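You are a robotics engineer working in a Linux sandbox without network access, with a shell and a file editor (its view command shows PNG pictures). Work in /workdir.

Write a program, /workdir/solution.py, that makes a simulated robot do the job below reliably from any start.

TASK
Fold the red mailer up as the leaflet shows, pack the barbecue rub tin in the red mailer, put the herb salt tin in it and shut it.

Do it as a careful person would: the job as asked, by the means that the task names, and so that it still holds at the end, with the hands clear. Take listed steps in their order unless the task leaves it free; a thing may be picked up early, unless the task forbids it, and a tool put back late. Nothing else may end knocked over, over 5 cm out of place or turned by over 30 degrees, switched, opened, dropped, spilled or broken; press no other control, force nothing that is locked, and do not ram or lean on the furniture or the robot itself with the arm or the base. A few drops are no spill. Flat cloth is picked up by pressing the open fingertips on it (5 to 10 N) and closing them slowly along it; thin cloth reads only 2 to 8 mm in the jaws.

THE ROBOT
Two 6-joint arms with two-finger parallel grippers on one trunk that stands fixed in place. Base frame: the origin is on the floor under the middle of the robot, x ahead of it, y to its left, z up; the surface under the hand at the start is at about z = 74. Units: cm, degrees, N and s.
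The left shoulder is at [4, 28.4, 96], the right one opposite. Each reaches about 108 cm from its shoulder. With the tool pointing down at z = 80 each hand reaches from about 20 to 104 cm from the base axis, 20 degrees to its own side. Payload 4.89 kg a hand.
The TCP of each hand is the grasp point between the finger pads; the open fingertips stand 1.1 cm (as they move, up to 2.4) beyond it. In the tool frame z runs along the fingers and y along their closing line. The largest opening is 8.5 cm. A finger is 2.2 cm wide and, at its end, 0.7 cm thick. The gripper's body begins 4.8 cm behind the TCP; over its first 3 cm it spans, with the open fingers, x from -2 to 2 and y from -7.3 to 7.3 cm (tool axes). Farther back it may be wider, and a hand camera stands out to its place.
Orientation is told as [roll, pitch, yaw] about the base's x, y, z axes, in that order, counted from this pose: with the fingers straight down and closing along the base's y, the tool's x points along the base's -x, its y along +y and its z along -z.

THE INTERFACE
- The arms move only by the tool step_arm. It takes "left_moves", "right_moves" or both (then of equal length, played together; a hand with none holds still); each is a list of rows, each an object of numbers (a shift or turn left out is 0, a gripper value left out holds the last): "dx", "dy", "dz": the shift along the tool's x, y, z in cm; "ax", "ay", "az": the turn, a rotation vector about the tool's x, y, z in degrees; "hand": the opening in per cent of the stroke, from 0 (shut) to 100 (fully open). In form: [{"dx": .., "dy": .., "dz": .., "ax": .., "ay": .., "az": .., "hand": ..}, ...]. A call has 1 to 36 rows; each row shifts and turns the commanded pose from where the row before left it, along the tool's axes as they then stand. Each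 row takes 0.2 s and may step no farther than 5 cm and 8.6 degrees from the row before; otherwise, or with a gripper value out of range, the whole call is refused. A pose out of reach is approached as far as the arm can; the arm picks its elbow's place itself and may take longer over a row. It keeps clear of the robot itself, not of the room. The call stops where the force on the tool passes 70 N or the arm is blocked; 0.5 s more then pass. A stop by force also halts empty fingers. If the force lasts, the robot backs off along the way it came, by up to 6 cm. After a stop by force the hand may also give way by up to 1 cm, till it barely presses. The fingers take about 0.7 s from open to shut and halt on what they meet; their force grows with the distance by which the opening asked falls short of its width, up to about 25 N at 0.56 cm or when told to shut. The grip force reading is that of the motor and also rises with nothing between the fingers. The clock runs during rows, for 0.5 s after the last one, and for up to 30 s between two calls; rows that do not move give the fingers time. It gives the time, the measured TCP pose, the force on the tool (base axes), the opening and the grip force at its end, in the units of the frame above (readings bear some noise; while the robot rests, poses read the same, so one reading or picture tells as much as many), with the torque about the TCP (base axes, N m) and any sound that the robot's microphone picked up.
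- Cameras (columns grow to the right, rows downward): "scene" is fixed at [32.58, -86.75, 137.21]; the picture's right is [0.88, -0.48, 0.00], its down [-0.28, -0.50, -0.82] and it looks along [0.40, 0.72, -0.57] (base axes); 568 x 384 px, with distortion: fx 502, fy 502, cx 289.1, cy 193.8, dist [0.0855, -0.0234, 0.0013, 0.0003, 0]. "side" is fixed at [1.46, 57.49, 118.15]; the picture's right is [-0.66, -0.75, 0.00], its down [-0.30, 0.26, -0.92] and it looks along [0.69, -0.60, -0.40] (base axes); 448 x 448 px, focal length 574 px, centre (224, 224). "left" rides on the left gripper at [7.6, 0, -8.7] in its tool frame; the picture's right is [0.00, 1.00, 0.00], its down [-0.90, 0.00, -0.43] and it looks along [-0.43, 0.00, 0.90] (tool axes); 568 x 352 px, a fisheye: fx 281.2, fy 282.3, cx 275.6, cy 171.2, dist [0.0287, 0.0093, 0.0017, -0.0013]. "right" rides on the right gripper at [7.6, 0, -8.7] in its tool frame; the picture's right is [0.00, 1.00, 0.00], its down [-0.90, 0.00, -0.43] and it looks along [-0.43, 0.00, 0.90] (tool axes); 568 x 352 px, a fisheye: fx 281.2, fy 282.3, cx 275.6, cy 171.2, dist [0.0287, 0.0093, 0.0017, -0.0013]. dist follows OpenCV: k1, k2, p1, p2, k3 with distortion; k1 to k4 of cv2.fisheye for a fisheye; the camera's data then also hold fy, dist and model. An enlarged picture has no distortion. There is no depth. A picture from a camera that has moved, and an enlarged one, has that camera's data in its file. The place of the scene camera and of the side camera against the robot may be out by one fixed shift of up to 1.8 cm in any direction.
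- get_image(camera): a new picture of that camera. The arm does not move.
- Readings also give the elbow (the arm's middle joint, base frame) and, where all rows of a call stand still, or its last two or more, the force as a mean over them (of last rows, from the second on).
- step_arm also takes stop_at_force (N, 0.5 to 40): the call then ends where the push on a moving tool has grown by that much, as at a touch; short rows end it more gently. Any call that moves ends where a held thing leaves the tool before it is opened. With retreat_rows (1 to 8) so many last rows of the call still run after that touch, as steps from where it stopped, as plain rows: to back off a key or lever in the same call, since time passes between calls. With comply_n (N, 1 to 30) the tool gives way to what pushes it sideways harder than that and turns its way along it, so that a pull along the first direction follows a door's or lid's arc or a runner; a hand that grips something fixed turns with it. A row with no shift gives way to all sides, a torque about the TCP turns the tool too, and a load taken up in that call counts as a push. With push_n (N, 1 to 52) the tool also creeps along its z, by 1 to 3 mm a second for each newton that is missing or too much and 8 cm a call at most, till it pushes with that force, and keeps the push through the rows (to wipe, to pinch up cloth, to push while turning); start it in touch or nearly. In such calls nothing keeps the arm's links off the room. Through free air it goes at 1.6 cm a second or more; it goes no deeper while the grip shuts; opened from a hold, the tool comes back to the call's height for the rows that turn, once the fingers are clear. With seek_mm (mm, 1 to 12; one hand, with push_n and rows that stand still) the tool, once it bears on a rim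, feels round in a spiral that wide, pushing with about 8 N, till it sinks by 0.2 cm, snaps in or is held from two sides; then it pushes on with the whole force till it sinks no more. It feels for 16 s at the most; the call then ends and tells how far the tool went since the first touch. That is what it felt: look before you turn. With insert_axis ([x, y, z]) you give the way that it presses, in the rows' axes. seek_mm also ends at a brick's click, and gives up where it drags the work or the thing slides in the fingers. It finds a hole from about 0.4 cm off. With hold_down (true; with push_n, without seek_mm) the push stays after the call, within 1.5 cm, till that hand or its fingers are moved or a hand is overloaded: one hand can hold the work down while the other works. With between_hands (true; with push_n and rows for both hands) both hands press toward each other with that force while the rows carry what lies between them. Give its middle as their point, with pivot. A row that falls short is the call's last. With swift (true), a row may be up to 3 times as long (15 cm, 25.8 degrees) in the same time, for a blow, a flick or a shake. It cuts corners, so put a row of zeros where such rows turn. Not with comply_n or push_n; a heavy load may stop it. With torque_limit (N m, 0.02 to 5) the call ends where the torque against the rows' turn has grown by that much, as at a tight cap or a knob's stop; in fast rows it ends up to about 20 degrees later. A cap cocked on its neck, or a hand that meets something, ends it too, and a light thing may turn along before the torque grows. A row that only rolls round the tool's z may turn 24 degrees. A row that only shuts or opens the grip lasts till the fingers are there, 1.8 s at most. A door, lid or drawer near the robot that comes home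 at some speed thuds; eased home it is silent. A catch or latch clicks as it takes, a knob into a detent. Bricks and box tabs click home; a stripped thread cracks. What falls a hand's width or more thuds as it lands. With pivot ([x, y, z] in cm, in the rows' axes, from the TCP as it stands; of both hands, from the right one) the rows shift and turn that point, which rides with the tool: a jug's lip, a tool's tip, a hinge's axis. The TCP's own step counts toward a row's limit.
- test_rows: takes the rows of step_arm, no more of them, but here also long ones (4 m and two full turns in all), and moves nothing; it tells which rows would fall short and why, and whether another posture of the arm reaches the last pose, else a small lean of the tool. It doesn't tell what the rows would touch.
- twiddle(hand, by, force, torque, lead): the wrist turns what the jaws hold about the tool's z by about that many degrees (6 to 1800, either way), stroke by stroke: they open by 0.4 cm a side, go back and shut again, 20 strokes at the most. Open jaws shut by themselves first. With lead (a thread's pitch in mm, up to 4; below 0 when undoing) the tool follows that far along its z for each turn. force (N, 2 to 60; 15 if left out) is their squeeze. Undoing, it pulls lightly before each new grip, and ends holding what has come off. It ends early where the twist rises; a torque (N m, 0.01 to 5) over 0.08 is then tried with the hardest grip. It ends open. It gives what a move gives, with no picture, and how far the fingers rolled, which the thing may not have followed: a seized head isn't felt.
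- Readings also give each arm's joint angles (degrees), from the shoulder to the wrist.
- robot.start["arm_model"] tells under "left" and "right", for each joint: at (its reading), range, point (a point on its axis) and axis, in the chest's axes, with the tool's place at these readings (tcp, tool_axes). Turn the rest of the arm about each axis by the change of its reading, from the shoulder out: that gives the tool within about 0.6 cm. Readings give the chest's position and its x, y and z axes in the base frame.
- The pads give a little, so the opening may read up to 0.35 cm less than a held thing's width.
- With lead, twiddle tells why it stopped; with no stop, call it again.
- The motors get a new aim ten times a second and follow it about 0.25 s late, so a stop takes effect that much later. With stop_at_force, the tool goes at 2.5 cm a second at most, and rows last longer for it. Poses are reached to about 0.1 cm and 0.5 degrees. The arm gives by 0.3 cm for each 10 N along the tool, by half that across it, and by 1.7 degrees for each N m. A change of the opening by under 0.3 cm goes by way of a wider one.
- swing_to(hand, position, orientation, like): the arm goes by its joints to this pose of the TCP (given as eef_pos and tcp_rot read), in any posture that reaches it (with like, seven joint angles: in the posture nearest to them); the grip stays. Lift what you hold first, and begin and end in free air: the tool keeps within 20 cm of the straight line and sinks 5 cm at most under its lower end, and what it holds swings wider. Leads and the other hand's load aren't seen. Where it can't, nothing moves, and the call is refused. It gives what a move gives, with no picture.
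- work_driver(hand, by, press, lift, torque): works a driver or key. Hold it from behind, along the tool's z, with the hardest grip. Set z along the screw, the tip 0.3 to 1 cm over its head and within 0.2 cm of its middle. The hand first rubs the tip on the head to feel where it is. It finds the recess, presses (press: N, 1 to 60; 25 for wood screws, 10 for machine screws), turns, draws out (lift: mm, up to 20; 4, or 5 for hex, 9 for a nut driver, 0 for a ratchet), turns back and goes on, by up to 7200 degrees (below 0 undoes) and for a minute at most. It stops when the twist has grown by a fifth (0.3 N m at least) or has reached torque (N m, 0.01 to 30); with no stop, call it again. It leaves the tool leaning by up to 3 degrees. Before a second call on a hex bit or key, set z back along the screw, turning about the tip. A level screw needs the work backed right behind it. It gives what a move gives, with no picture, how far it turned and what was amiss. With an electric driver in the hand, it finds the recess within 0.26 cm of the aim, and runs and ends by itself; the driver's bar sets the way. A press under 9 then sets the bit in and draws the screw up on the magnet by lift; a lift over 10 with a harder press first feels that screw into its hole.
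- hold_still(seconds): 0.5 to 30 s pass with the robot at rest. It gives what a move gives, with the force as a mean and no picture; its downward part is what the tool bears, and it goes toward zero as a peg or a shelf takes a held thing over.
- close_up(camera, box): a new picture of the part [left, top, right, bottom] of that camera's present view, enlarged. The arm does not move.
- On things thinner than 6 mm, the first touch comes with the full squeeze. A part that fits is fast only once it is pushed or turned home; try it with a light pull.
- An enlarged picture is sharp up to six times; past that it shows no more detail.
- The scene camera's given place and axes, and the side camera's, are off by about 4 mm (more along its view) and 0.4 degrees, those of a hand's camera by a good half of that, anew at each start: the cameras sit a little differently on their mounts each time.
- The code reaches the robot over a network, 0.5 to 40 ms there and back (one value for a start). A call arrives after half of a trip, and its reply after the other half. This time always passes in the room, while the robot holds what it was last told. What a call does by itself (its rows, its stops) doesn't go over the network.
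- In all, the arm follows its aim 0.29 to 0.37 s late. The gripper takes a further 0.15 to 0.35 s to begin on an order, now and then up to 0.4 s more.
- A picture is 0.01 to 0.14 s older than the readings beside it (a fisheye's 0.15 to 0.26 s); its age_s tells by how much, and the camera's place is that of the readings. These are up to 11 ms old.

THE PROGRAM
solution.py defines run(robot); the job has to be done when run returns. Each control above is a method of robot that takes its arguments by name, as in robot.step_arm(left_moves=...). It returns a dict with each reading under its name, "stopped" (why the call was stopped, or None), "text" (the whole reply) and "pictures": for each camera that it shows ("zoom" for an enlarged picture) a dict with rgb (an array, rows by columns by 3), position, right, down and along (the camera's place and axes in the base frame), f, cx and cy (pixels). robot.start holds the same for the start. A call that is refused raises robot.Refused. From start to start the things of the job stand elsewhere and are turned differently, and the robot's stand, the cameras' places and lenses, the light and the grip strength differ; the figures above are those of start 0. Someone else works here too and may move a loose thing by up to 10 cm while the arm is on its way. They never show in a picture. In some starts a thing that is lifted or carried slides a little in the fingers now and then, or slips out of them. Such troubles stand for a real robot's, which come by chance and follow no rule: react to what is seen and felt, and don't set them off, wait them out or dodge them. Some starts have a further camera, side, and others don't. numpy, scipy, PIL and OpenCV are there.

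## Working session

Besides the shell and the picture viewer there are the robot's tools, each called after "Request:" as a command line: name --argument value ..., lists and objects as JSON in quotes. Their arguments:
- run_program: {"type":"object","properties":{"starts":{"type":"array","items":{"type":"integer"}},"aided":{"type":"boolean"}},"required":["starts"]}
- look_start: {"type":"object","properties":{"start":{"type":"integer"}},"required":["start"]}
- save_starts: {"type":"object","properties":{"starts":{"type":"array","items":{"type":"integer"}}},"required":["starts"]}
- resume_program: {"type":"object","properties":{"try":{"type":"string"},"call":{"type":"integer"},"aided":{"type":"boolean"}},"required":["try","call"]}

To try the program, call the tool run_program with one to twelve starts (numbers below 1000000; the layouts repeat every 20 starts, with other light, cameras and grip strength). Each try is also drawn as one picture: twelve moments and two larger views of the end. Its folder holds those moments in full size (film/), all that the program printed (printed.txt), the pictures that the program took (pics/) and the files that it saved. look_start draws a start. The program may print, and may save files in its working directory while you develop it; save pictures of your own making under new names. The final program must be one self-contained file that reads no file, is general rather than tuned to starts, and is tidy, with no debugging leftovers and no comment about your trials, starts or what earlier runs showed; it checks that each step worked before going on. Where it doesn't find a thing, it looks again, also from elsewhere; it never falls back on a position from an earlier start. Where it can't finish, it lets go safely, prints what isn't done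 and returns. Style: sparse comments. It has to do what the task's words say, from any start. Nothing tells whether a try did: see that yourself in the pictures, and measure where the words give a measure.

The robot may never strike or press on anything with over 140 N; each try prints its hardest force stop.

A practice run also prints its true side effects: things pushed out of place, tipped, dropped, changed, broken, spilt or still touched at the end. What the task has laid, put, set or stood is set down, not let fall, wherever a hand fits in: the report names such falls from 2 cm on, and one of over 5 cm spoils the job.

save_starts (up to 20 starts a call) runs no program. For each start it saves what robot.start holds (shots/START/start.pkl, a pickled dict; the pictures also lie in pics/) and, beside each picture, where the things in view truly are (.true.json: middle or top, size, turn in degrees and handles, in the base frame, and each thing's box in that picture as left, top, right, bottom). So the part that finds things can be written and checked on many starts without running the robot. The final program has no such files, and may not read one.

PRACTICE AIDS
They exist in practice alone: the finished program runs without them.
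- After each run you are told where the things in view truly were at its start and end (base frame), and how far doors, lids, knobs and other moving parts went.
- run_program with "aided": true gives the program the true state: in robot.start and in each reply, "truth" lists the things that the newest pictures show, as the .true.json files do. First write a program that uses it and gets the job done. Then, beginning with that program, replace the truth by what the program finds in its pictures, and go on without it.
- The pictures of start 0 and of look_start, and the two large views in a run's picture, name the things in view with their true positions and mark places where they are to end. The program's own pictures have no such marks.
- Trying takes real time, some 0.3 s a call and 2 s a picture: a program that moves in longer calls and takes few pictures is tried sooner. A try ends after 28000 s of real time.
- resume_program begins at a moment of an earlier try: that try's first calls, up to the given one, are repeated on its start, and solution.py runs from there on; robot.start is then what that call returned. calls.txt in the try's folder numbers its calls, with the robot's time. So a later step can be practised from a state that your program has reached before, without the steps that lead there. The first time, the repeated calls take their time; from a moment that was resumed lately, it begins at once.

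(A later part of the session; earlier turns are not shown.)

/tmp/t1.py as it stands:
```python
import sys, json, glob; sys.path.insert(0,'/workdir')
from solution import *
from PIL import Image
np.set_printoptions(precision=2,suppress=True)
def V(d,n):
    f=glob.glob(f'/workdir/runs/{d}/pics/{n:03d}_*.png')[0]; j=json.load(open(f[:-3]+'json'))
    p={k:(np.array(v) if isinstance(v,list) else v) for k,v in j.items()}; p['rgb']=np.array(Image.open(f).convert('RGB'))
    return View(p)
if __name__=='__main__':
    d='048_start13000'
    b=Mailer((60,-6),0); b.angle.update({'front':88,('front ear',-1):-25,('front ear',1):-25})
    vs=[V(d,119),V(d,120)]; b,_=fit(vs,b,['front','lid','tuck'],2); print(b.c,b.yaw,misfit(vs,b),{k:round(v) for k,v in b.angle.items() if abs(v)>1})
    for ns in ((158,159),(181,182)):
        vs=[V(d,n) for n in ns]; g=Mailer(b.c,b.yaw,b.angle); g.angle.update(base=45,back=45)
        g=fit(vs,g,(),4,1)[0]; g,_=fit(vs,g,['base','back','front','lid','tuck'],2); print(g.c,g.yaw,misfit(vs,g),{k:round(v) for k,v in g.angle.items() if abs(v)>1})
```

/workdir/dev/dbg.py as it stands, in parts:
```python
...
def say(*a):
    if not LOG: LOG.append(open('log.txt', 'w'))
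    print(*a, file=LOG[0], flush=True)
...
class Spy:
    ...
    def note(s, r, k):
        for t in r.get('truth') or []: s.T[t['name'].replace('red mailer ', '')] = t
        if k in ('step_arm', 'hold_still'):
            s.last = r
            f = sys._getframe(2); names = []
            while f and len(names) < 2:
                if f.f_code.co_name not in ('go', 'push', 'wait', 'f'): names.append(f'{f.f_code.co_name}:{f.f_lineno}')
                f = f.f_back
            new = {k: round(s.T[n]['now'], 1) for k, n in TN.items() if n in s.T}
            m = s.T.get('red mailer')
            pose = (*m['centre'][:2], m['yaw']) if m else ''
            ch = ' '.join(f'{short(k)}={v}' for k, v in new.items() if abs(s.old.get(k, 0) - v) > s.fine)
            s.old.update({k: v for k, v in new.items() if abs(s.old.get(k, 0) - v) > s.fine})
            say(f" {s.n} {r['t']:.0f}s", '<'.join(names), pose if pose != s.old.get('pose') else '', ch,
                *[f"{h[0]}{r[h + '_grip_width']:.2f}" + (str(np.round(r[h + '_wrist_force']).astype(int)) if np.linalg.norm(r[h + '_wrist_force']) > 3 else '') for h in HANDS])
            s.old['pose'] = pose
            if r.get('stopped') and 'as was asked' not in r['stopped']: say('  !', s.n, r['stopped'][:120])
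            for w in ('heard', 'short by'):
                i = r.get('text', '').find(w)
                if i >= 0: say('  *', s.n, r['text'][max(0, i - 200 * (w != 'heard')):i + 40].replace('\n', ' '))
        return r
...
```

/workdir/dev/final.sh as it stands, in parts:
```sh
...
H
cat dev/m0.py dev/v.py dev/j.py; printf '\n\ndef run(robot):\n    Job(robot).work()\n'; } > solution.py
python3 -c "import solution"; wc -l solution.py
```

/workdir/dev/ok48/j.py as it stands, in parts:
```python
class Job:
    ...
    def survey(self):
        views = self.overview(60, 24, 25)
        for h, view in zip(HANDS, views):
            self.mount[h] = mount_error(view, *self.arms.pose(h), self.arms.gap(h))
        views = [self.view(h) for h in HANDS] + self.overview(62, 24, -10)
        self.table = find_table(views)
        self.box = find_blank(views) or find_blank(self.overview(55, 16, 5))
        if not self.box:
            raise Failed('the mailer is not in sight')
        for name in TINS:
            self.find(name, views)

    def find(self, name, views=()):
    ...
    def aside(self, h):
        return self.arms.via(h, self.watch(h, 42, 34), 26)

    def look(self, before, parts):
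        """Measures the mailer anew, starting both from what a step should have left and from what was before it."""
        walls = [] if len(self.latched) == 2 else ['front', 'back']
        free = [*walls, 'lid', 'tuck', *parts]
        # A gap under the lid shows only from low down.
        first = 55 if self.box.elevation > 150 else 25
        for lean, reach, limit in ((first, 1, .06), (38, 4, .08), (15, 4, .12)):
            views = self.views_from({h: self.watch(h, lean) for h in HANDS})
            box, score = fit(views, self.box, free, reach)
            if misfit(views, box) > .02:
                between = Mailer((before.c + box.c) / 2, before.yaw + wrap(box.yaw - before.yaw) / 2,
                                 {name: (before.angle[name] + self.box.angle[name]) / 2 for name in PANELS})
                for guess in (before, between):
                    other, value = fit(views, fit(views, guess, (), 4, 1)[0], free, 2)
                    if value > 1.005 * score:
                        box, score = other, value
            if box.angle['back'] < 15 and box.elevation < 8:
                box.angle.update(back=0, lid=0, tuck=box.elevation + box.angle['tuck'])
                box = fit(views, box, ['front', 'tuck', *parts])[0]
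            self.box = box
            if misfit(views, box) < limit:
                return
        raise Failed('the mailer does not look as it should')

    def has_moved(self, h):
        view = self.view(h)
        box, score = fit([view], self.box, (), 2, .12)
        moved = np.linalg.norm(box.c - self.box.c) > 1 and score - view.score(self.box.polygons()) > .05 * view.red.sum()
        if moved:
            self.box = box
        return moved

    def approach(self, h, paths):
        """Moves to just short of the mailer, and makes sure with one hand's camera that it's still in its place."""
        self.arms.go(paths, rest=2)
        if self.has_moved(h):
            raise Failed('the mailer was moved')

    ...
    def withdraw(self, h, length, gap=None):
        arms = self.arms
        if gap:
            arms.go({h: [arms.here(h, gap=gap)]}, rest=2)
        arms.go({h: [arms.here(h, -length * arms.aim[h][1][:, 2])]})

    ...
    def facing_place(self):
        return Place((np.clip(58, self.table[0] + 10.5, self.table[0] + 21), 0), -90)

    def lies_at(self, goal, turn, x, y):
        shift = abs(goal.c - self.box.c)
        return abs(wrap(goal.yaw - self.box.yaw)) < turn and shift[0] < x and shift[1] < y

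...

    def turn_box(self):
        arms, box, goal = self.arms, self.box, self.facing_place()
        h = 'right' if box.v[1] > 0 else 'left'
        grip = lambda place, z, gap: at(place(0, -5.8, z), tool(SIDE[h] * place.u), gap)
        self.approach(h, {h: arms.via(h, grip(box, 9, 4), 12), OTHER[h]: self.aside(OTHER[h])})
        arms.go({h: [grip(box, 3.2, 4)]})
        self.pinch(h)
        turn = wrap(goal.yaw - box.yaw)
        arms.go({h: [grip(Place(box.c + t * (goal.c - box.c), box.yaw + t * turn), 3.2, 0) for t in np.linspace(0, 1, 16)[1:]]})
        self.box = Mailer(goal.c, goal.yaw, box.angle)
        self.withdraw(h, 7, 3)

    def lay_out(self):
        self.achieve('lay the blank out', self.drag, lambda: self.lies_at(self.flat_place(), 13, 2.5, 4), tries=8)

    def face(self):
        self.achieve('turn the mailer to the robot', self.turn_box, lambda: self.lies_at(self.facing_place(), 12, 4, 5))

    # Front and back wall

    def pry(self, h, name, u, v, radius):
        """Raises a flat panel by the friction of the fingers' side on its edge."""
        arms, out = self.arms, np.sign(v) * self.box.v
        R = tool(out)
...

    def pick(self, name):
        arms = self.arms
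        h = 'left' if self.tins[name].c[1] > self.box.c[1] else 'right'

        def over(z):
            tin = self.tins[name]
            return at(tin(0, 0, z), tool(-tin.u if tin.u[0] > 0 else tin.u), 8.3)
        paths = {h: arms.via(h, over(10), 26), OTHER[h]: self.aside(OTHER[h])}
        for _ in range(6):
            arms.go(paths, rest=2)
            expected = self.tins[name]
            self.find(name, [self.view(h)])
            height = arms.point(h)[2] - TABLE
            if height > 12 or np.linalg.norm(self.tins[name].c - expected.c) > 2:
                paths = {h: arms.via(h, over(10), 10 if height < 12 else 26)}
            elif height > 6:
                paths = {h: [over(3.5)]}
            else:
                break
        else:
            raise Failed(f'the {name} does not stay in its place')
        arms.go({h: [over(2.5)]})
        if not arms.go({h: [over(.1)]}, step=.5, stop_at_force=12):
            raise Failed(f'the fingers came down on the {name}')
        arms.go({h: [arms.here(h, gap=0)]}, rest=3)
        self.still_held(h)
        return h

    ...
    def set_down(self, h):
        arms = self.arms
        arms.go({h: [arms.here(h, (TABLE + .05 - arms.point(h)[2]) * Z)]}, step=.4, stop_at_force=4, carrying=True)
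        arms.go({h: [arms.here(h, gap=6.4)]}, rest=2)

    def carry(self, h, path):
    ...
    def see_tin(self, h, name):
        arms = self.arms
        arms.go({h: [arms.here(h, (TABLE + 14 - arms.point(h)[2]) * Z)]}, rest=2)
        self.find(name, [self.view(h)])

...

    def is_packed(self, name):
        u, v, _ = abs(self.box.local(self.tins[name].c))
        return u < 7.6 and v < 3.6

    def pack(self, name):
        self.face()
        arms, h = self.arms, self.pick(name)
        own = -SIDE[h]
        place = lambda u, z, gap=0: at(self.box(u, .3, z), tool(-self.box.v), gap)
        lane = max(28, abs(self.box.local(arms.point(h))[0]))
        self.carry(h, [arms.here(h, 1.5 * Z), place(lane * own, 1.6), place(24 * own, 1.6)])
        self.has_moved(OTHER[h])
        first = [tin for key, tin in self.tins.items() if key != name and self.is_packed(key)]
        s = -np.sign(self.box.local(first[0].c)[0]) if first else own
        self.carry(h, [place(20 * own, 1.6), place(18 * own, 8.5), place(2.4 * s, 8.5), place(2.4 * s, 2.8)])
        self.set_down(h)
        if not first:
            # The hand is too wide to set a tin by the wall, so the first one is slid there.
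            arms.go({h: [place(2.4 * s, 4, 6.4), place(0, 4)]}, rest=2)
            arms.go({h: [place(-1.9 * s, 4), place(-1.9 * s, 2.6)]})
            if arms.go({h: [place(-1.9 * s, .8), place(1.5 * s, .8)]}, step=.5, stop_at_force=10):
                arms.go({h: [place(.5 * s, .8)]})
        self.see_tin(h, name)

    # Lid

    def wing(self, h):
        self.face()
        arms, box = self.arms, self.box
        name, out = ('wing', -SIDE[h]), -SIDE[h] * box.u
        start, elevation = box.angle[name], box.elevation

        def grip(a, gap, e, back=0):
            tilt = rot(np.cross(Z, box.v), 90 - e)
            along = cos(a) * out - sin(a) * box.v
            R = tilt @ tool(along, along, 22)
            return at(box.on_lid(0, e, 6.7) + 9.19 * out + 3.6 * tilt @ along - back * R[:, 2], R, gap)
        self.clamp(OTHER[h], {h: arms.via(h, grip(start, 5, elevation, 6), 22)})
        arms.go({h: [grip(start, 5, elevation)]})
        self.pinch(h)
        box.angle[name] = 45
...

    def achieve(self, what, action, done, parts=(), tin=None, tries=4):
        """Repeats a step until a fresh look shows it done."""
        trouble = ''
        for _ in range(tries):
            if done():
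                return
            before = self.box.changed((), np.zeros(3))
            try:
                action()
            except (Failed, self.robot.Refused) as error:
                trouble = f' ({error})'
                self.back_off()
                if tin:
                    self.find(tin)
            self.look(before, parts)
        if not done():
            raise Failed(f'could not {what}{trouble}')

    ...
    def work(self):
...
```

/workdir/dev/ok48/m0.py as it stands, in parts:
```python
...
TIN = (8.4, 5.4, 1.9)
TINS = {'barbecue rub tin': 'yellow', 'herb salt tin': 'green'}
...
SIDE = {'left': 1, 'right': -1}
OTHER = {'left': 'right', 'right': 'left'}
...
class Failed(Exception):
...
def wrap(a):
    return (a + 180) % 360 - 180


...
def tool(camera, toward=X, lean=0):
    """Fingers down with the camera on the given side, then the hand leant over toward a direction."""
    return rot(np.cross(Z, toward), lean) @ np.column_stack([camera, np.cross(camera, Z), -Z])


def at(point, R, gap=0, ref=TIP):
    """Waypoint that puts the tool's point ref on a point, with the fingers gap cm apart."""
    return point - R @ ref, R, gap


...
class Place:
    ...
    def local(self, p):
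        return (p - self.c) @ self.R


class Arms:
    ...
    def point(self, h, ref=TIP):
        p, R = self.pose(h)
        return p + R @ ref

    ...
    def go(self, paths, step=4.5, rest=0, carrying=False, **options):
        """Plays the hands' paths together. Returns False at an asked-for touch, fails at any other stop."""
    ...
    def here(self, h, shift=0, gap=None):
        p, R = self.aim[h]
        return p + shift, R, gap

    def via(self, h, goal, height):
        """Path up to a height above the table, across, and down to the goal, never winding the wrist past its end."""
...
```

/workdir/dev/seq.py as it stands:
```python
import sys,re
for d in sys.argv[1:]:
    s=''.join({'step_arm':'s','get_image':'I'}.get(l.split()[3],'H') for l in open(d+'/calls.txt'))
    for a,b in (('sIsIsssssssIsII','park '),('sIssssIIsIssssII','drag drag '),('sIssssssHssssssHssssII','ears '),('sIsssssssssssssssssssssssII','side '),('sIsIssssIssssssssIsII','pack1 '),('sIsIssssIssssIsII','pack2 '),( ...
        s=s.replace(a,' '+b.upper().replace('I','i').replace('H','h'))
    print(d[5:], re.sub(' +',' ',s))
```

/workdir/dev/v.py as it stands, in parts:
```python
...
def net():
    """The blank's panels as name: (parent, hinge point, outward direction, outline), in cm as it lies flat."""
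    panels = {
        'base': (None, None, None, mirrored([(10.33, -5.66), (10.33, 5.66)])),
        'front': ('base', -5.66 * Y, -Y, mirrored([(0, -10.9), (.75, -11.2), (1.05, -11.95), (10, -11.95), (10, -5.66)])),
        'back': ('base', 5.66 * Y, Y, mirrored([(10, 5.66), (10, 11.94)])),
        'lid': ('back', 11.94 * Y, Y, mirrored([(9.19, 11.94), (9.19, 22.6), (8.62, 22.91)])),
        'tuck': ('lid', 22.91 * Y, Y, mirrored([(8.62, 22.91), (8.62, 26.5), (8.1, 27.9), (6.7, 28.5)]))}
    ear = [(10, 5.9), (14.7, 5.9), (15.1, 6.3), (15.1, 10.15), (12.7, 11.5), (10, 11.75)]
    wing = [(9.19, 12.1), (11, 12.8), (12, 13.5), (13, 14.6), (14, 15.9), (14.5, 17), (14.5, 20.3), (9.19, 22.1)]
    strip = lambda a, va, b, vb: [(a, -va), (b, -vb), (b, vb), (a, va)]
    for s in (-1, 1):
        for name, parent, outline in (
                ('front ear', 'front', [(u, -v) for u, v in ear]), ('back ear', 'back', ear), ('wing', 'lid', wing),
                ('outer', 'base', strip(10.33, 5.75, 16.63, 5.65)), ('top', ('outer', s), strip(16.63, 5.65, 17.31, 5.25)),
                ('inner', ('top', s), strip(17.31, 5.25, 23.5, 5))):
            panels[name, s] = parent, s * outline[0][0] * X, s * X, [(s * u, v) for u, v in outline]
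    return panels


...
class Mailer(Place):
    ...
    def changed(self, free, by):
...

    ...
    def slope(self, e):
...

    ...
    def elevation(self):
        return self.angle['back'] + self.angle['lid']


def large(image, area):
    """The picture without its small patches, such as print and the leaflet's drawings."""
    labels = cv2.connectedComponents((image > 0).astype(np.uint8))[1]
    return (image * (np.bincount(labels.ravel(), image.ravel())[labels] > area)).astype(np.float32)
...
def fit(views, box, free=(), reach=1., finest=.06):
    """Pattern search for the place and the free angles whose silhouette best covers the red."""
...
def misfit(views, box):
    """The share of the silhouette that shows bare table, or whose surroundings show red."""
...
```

```bash
cd /workdir; python3 - <<'E'
p='dev/j.py'; s=open(p).read()
def sub(a,b):
    global s
    assert s.count(a)==1,(s.count(a),a)
    s=s.replace(a,b)
sub("""            if box.angle['back'] < 15 and box.elevation < 8:
""","""            if misfit(views, box) > limit:
                fallen = Mailer(before.c, before.yaw, {**before.angle, 'base': 50, 'back': max(50, before.angle['back'])})
                fallen, value = fit(views, fit(views, fallen, (), 4, 1)[0], ['base', *free], 2)
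                if value > score and fallen.angle['base'] > 30:
                    box = fallen
            if box.angle['back'] < 15 and box.elevation < 8:
""")
sub("""    def turn_box(self):
        arms, box, goal = self.arms, self.box, self.facing_place()
""","""    def move_box(self, goal):
        arms, box = self.arms, self.box
""")
sub("""        self.withdraw(h, 7, 3)

    def lay_out(self):
""","""        self.withdraw(h, 7, 3)

    def set_upright(self):
        \"\"\"Rocks a mailer that has fallen back on its lid onto its base, by the top edge of the front wall.\"\"\"
        arms, box = self.arms, self.box
        h, start = 'right' if box.v[1] > 0 else 'left', box.angle['base']
        behind = lambda a, off: at(box(3, 5.66 + off, -3) + 13 * box.slope(151 - a), tool(-box.v))
        self.approach(h, {h: arms.via(h, behind(start, 6), 22), OTHER[h]: self.aside(OTHER[h])})
        arms.go({h: [behind(a, 1) for a in np.linspace(start, 0, 9)] + [behind(0, 4)]}, step=1, rest=2)
        box.angle.update(base=0, front=88)

    def lay_out(self):
""")
sub("""        self.achieve('turn the mailer to the robot', self.turn_box, lambda: self.lies_at(self.facing_place(), 12, 4, 5))
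""","""        goal = self.facing_place()
        self.achieve('turn the mailer to the robot', partial(self.move_box, goal), lambda: self.lies_at(goal, 12, 4, 5))
""")
sub("""    def pick(self, name):
        arms = self.arms
        h = 'left' if self.tins[name].c[1] > self.box.c[1] else 'right'
""","""    def hand_for(self, name):
        return 'left' if self.tins[name].c[1] > self.box.c[1] else 'right'

    def tin_place(self, name):
        return self.box.local(self.tins[name].c)[:2]

    def pick(self, name):
        arms, h = self.arms, self.hand_for(name)
""")
a=s.index("    def is_packed(self, name):"); b=s.index("    # Lid")
s=s[:a]+'''    def is_packed(self, name):
        return all(abs(self.tin_place(name)) < (9, 4.5))

    def pack(self, name):
        u = self.tin_place(name)[0]
        if abs(u) < 19.5:
            # A tin that lies by the wall leaves no room for the hand.
            return self.move_box(Place(self.box(u - np.copysign(23, u), 0), self.box.yaw))
        arms, h = self.arms, self.pick(name)
        own = -SIDE[h]
        place = lambda u, z: at(self.box(u, .3, z), tool(-self.box.v))
        lane = max(24, abs(self.box.local(arms.point(h))[0]))
        self.carry(h, [arms.here(h, 1.5 * Z), place(lane * own, 1.6), place(24 * own, 1.6)])
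        self.has_moved(OTHER[h])
        taken = [self.tin_place(key)[0] for key in TINS if key != name and self.is_packed(key)]
        s = -np.sign(taken[0]) if taken else own
        self.carry(h, [place(20 * own, 1.6), place(18 * own, 8.5), place(2.4 * s, 8.5), place(2.4 * s, 2.8)])
        self.set_down(h)
        self.see_tin(h, name)

    def is_by_wall(self, name):
        return self.is_packed(name) and abs(self.tin_place(name)[0]) > 4.3

    def slide(self, name):
        """The hand is too wide to set a tin by the wall, so the first one is slid there."""
        arms, box, h = self.arms, self.box, self.hand_for(name)
        place = lambda u, v, z: at(box(u, v, z), tool(-box.v))
        self.approach(OTHER[h], {h: arms.via(h, place(0, 0, 14), 26), OTHER[h]: self.aside(OTHER[h])})
        self.see_tin(h, name)
        if not self.is_packed(name):
            raise Failed(f'the {name} is not in the mailer')
        tin, (u, v) = self.tins[name], self.tin_place(name)
        s, v = np.sign(u), np.clip(v, -1.5, 1.5)
        behind = u - s * (1.6 + (TIN[0] * abs(tin.u @ box.u) + TIN[1] * abs(tin.v @ box.u)) / 2)
        arms.go({h: [place(behind, v, 9), place(behind, v, 2.6)]})
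        if arms.go({h: [place(behind, v, .8), place(1.5 * s, v, .8)]}, step=.5, stop_at_force=10):
            arms.go({h: [place(.5 * s, v, .8)]})
        self.see_tin(h, name)

'''+s[b:]
sub("""tin=None, tries=4):
        \"\"\"Repeats a step until a fresh look shows it done.\"\"\"
        trouble = ''
        for _ in range(tries):
            if done():
                return
            before = self.box.changed((), np.zeros(3))
            try:
                action()
""","""tin=None, tries=6):
        \"\"\"Repeats a step until a fresh look shows it done.\"\"\"
        trouble = ''
        for _ in range(tries):
            if done() and self.box.stands:
                return
            before = self.box.changed((), np.zeros(3))
            try:
                (action if self.box.stands else self.set_upright)()
""")
sub("""        if not done():
            raise Failed(f'could not""","""        if not (done() and self.box.stands):
            raise Failed(f'could not""")
sub("""        for name in TINS:
            yield f'pack the {name}', partial(self.pack, name), partial(self.is_packed, name), (), name
""","""        first, second = TINS
        yield f'pack the {first}', partial(self.pack, first), partial(self.is_packed, first), (), first
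        yield 'make room beside it', partial(self.slide, first), partial(self.is_by_wall, first), (), first
        yield f'pack the {second}', partial(self.pack, second), partial(self.is_packed, second), (), second
""")
open(p,'w').write(s)
p='dev/v.py'; s=open(p).read()
sub("""        return self.angle['back'] + self.angle['lid']
""","""        return self.angle['back'] + self.angle['lid']

    @property
    def stands(self):
        return self.angle['base'] < 10
""")
open(p,'w').write(s)
E
cat > dev/inj.py <<'E'


# fault injection, dev only: start yaw -> (rub the front wall, which tin, u of the drop)
INJ = {67: (0, 0, 15), -174: (1, 0, 12), 38: (1, 0, 8.5), -104: (0, 0, 4), 129: (1, 1, 14), -155: (1, 1, 10.5), -52: (0, 1, 7), -157: (1, 0, -1), 168: (1, 1, 16), -28: (1, 0, 10), -47: (1, 1, 4), -77: (1, 0, 17)}
class Inj(Dev):
    def __init__(s, robot):
        super().__init__(robot)
        y = robot.T['red mailer']['yaw']; s.cfg = INJ[min(INJ, key=lambda k: abs(wrap(k - y)))]; say('## INJ', s.cfg)
        s.did = set(); go = s.arms.go
        def spy(paths, *a, **k):
            f = sys._getframe(1); h = next(iter(paths))
            if f.f_code.co_name == 'back_wall' and len(paths[h]) == 12 and 'tip' not in s.did:
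                s.did.add('tip'); go({h: paths[h][:5]})
                if s.cfg[0]:
                    g = OTHER[h]; go({h: [paths[h][0], s.arms.here(h, 12 * s.box.v + 0 * Z)]})
                    go({g: [s.arms.here(g, 1 * Z), s.arms.here(g, 1 * Z - 3 * s.box.v), s.arms.here(g, 8 * Z - 3 * s.box.v)]}, step=1)
                raise Failed('injected stop')
            if f.f_code.co_name == 'carry' and len(paths[h]) == 4 and 'drop' not in s.did and s.cfg[1] == s.is_packed('barbecue rub tin'):
                s.did.add('drop'); own = -SIDE[h]
                go({h: paths[h][:2] + [at(s.box(s.cfg[2] * own, .3, 8.5), tool(-s.box.v))]}, step=3)
                go({h: [s.arms.here(h, gap=6.5)]}, rest=2); go({h: [s.arms.here(h, 6 * Z)]}); go({h: [s.arms.here(h, gap=0)]}, rest=2)
                raise Failed('injected drop')
            return go(paths, *a, **k)
        s.arms.go = spy
    def find(s, name, views=()):
        try: super().find(name, views)
        finally: say('# true', s.robot.T.get(name))


def run(robot):
    Inj(Spy(robot)).work()
E
sed -i "s/if f.f_code.co_name not in ('go', 'push', 'wait', 'f')/if f.f_code.co_name not in ('go', 'push', 'wait', 'f', 'spy')/" dev/dbg.py
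sh dev/final.sh; cat > /tmp/t2.py <<'E'
import sys; sys.path.insert(0,'/tmp')
from t1 import *
d='048_start13000'
class R: start=None
j=Job.__new__(Job); j.latched=set()
before=Mailer((60.5,-5.56),0); before.angle.update({'front':88,('front ear',-1):-25,('front ear',1):-25})
j.box=before.changed((),np.zeros(3)); j.box.angle.update(back=49,lid=3,tuck=3)
it=iter([(158,159),(162,163),(165,166)])
def vf(p): 
    j.v=[V(d,n) for n in next(it)]; return j.v
j.views_from=vf
import time; t=time.time(); j.look(before,()); g=j.box
print(time.time()-t,g.c,g.yaw,misfit(j.v,g),{k:round(v) for k,v in g.angle.items() if abs(v)>1})
E
python3 /tmp/t2.py; cat dev/m0.py dev/v.py dev/j.py dev/dbg.py dev/inj.py > solution.py; python3 -c "import solution"; python3 -m pyflakes solution.py
```

```text
1049 solution.py
4.107807159423828 [60.38 -9.18 74.  ] 0.0 0.0017497252 {'base': 50, 'front': 87, 'back': 50, 'tuck': 1, ('front ear', -1): -25, ('front ear', 1): -25}
python3.13: No module named pyflakes
```

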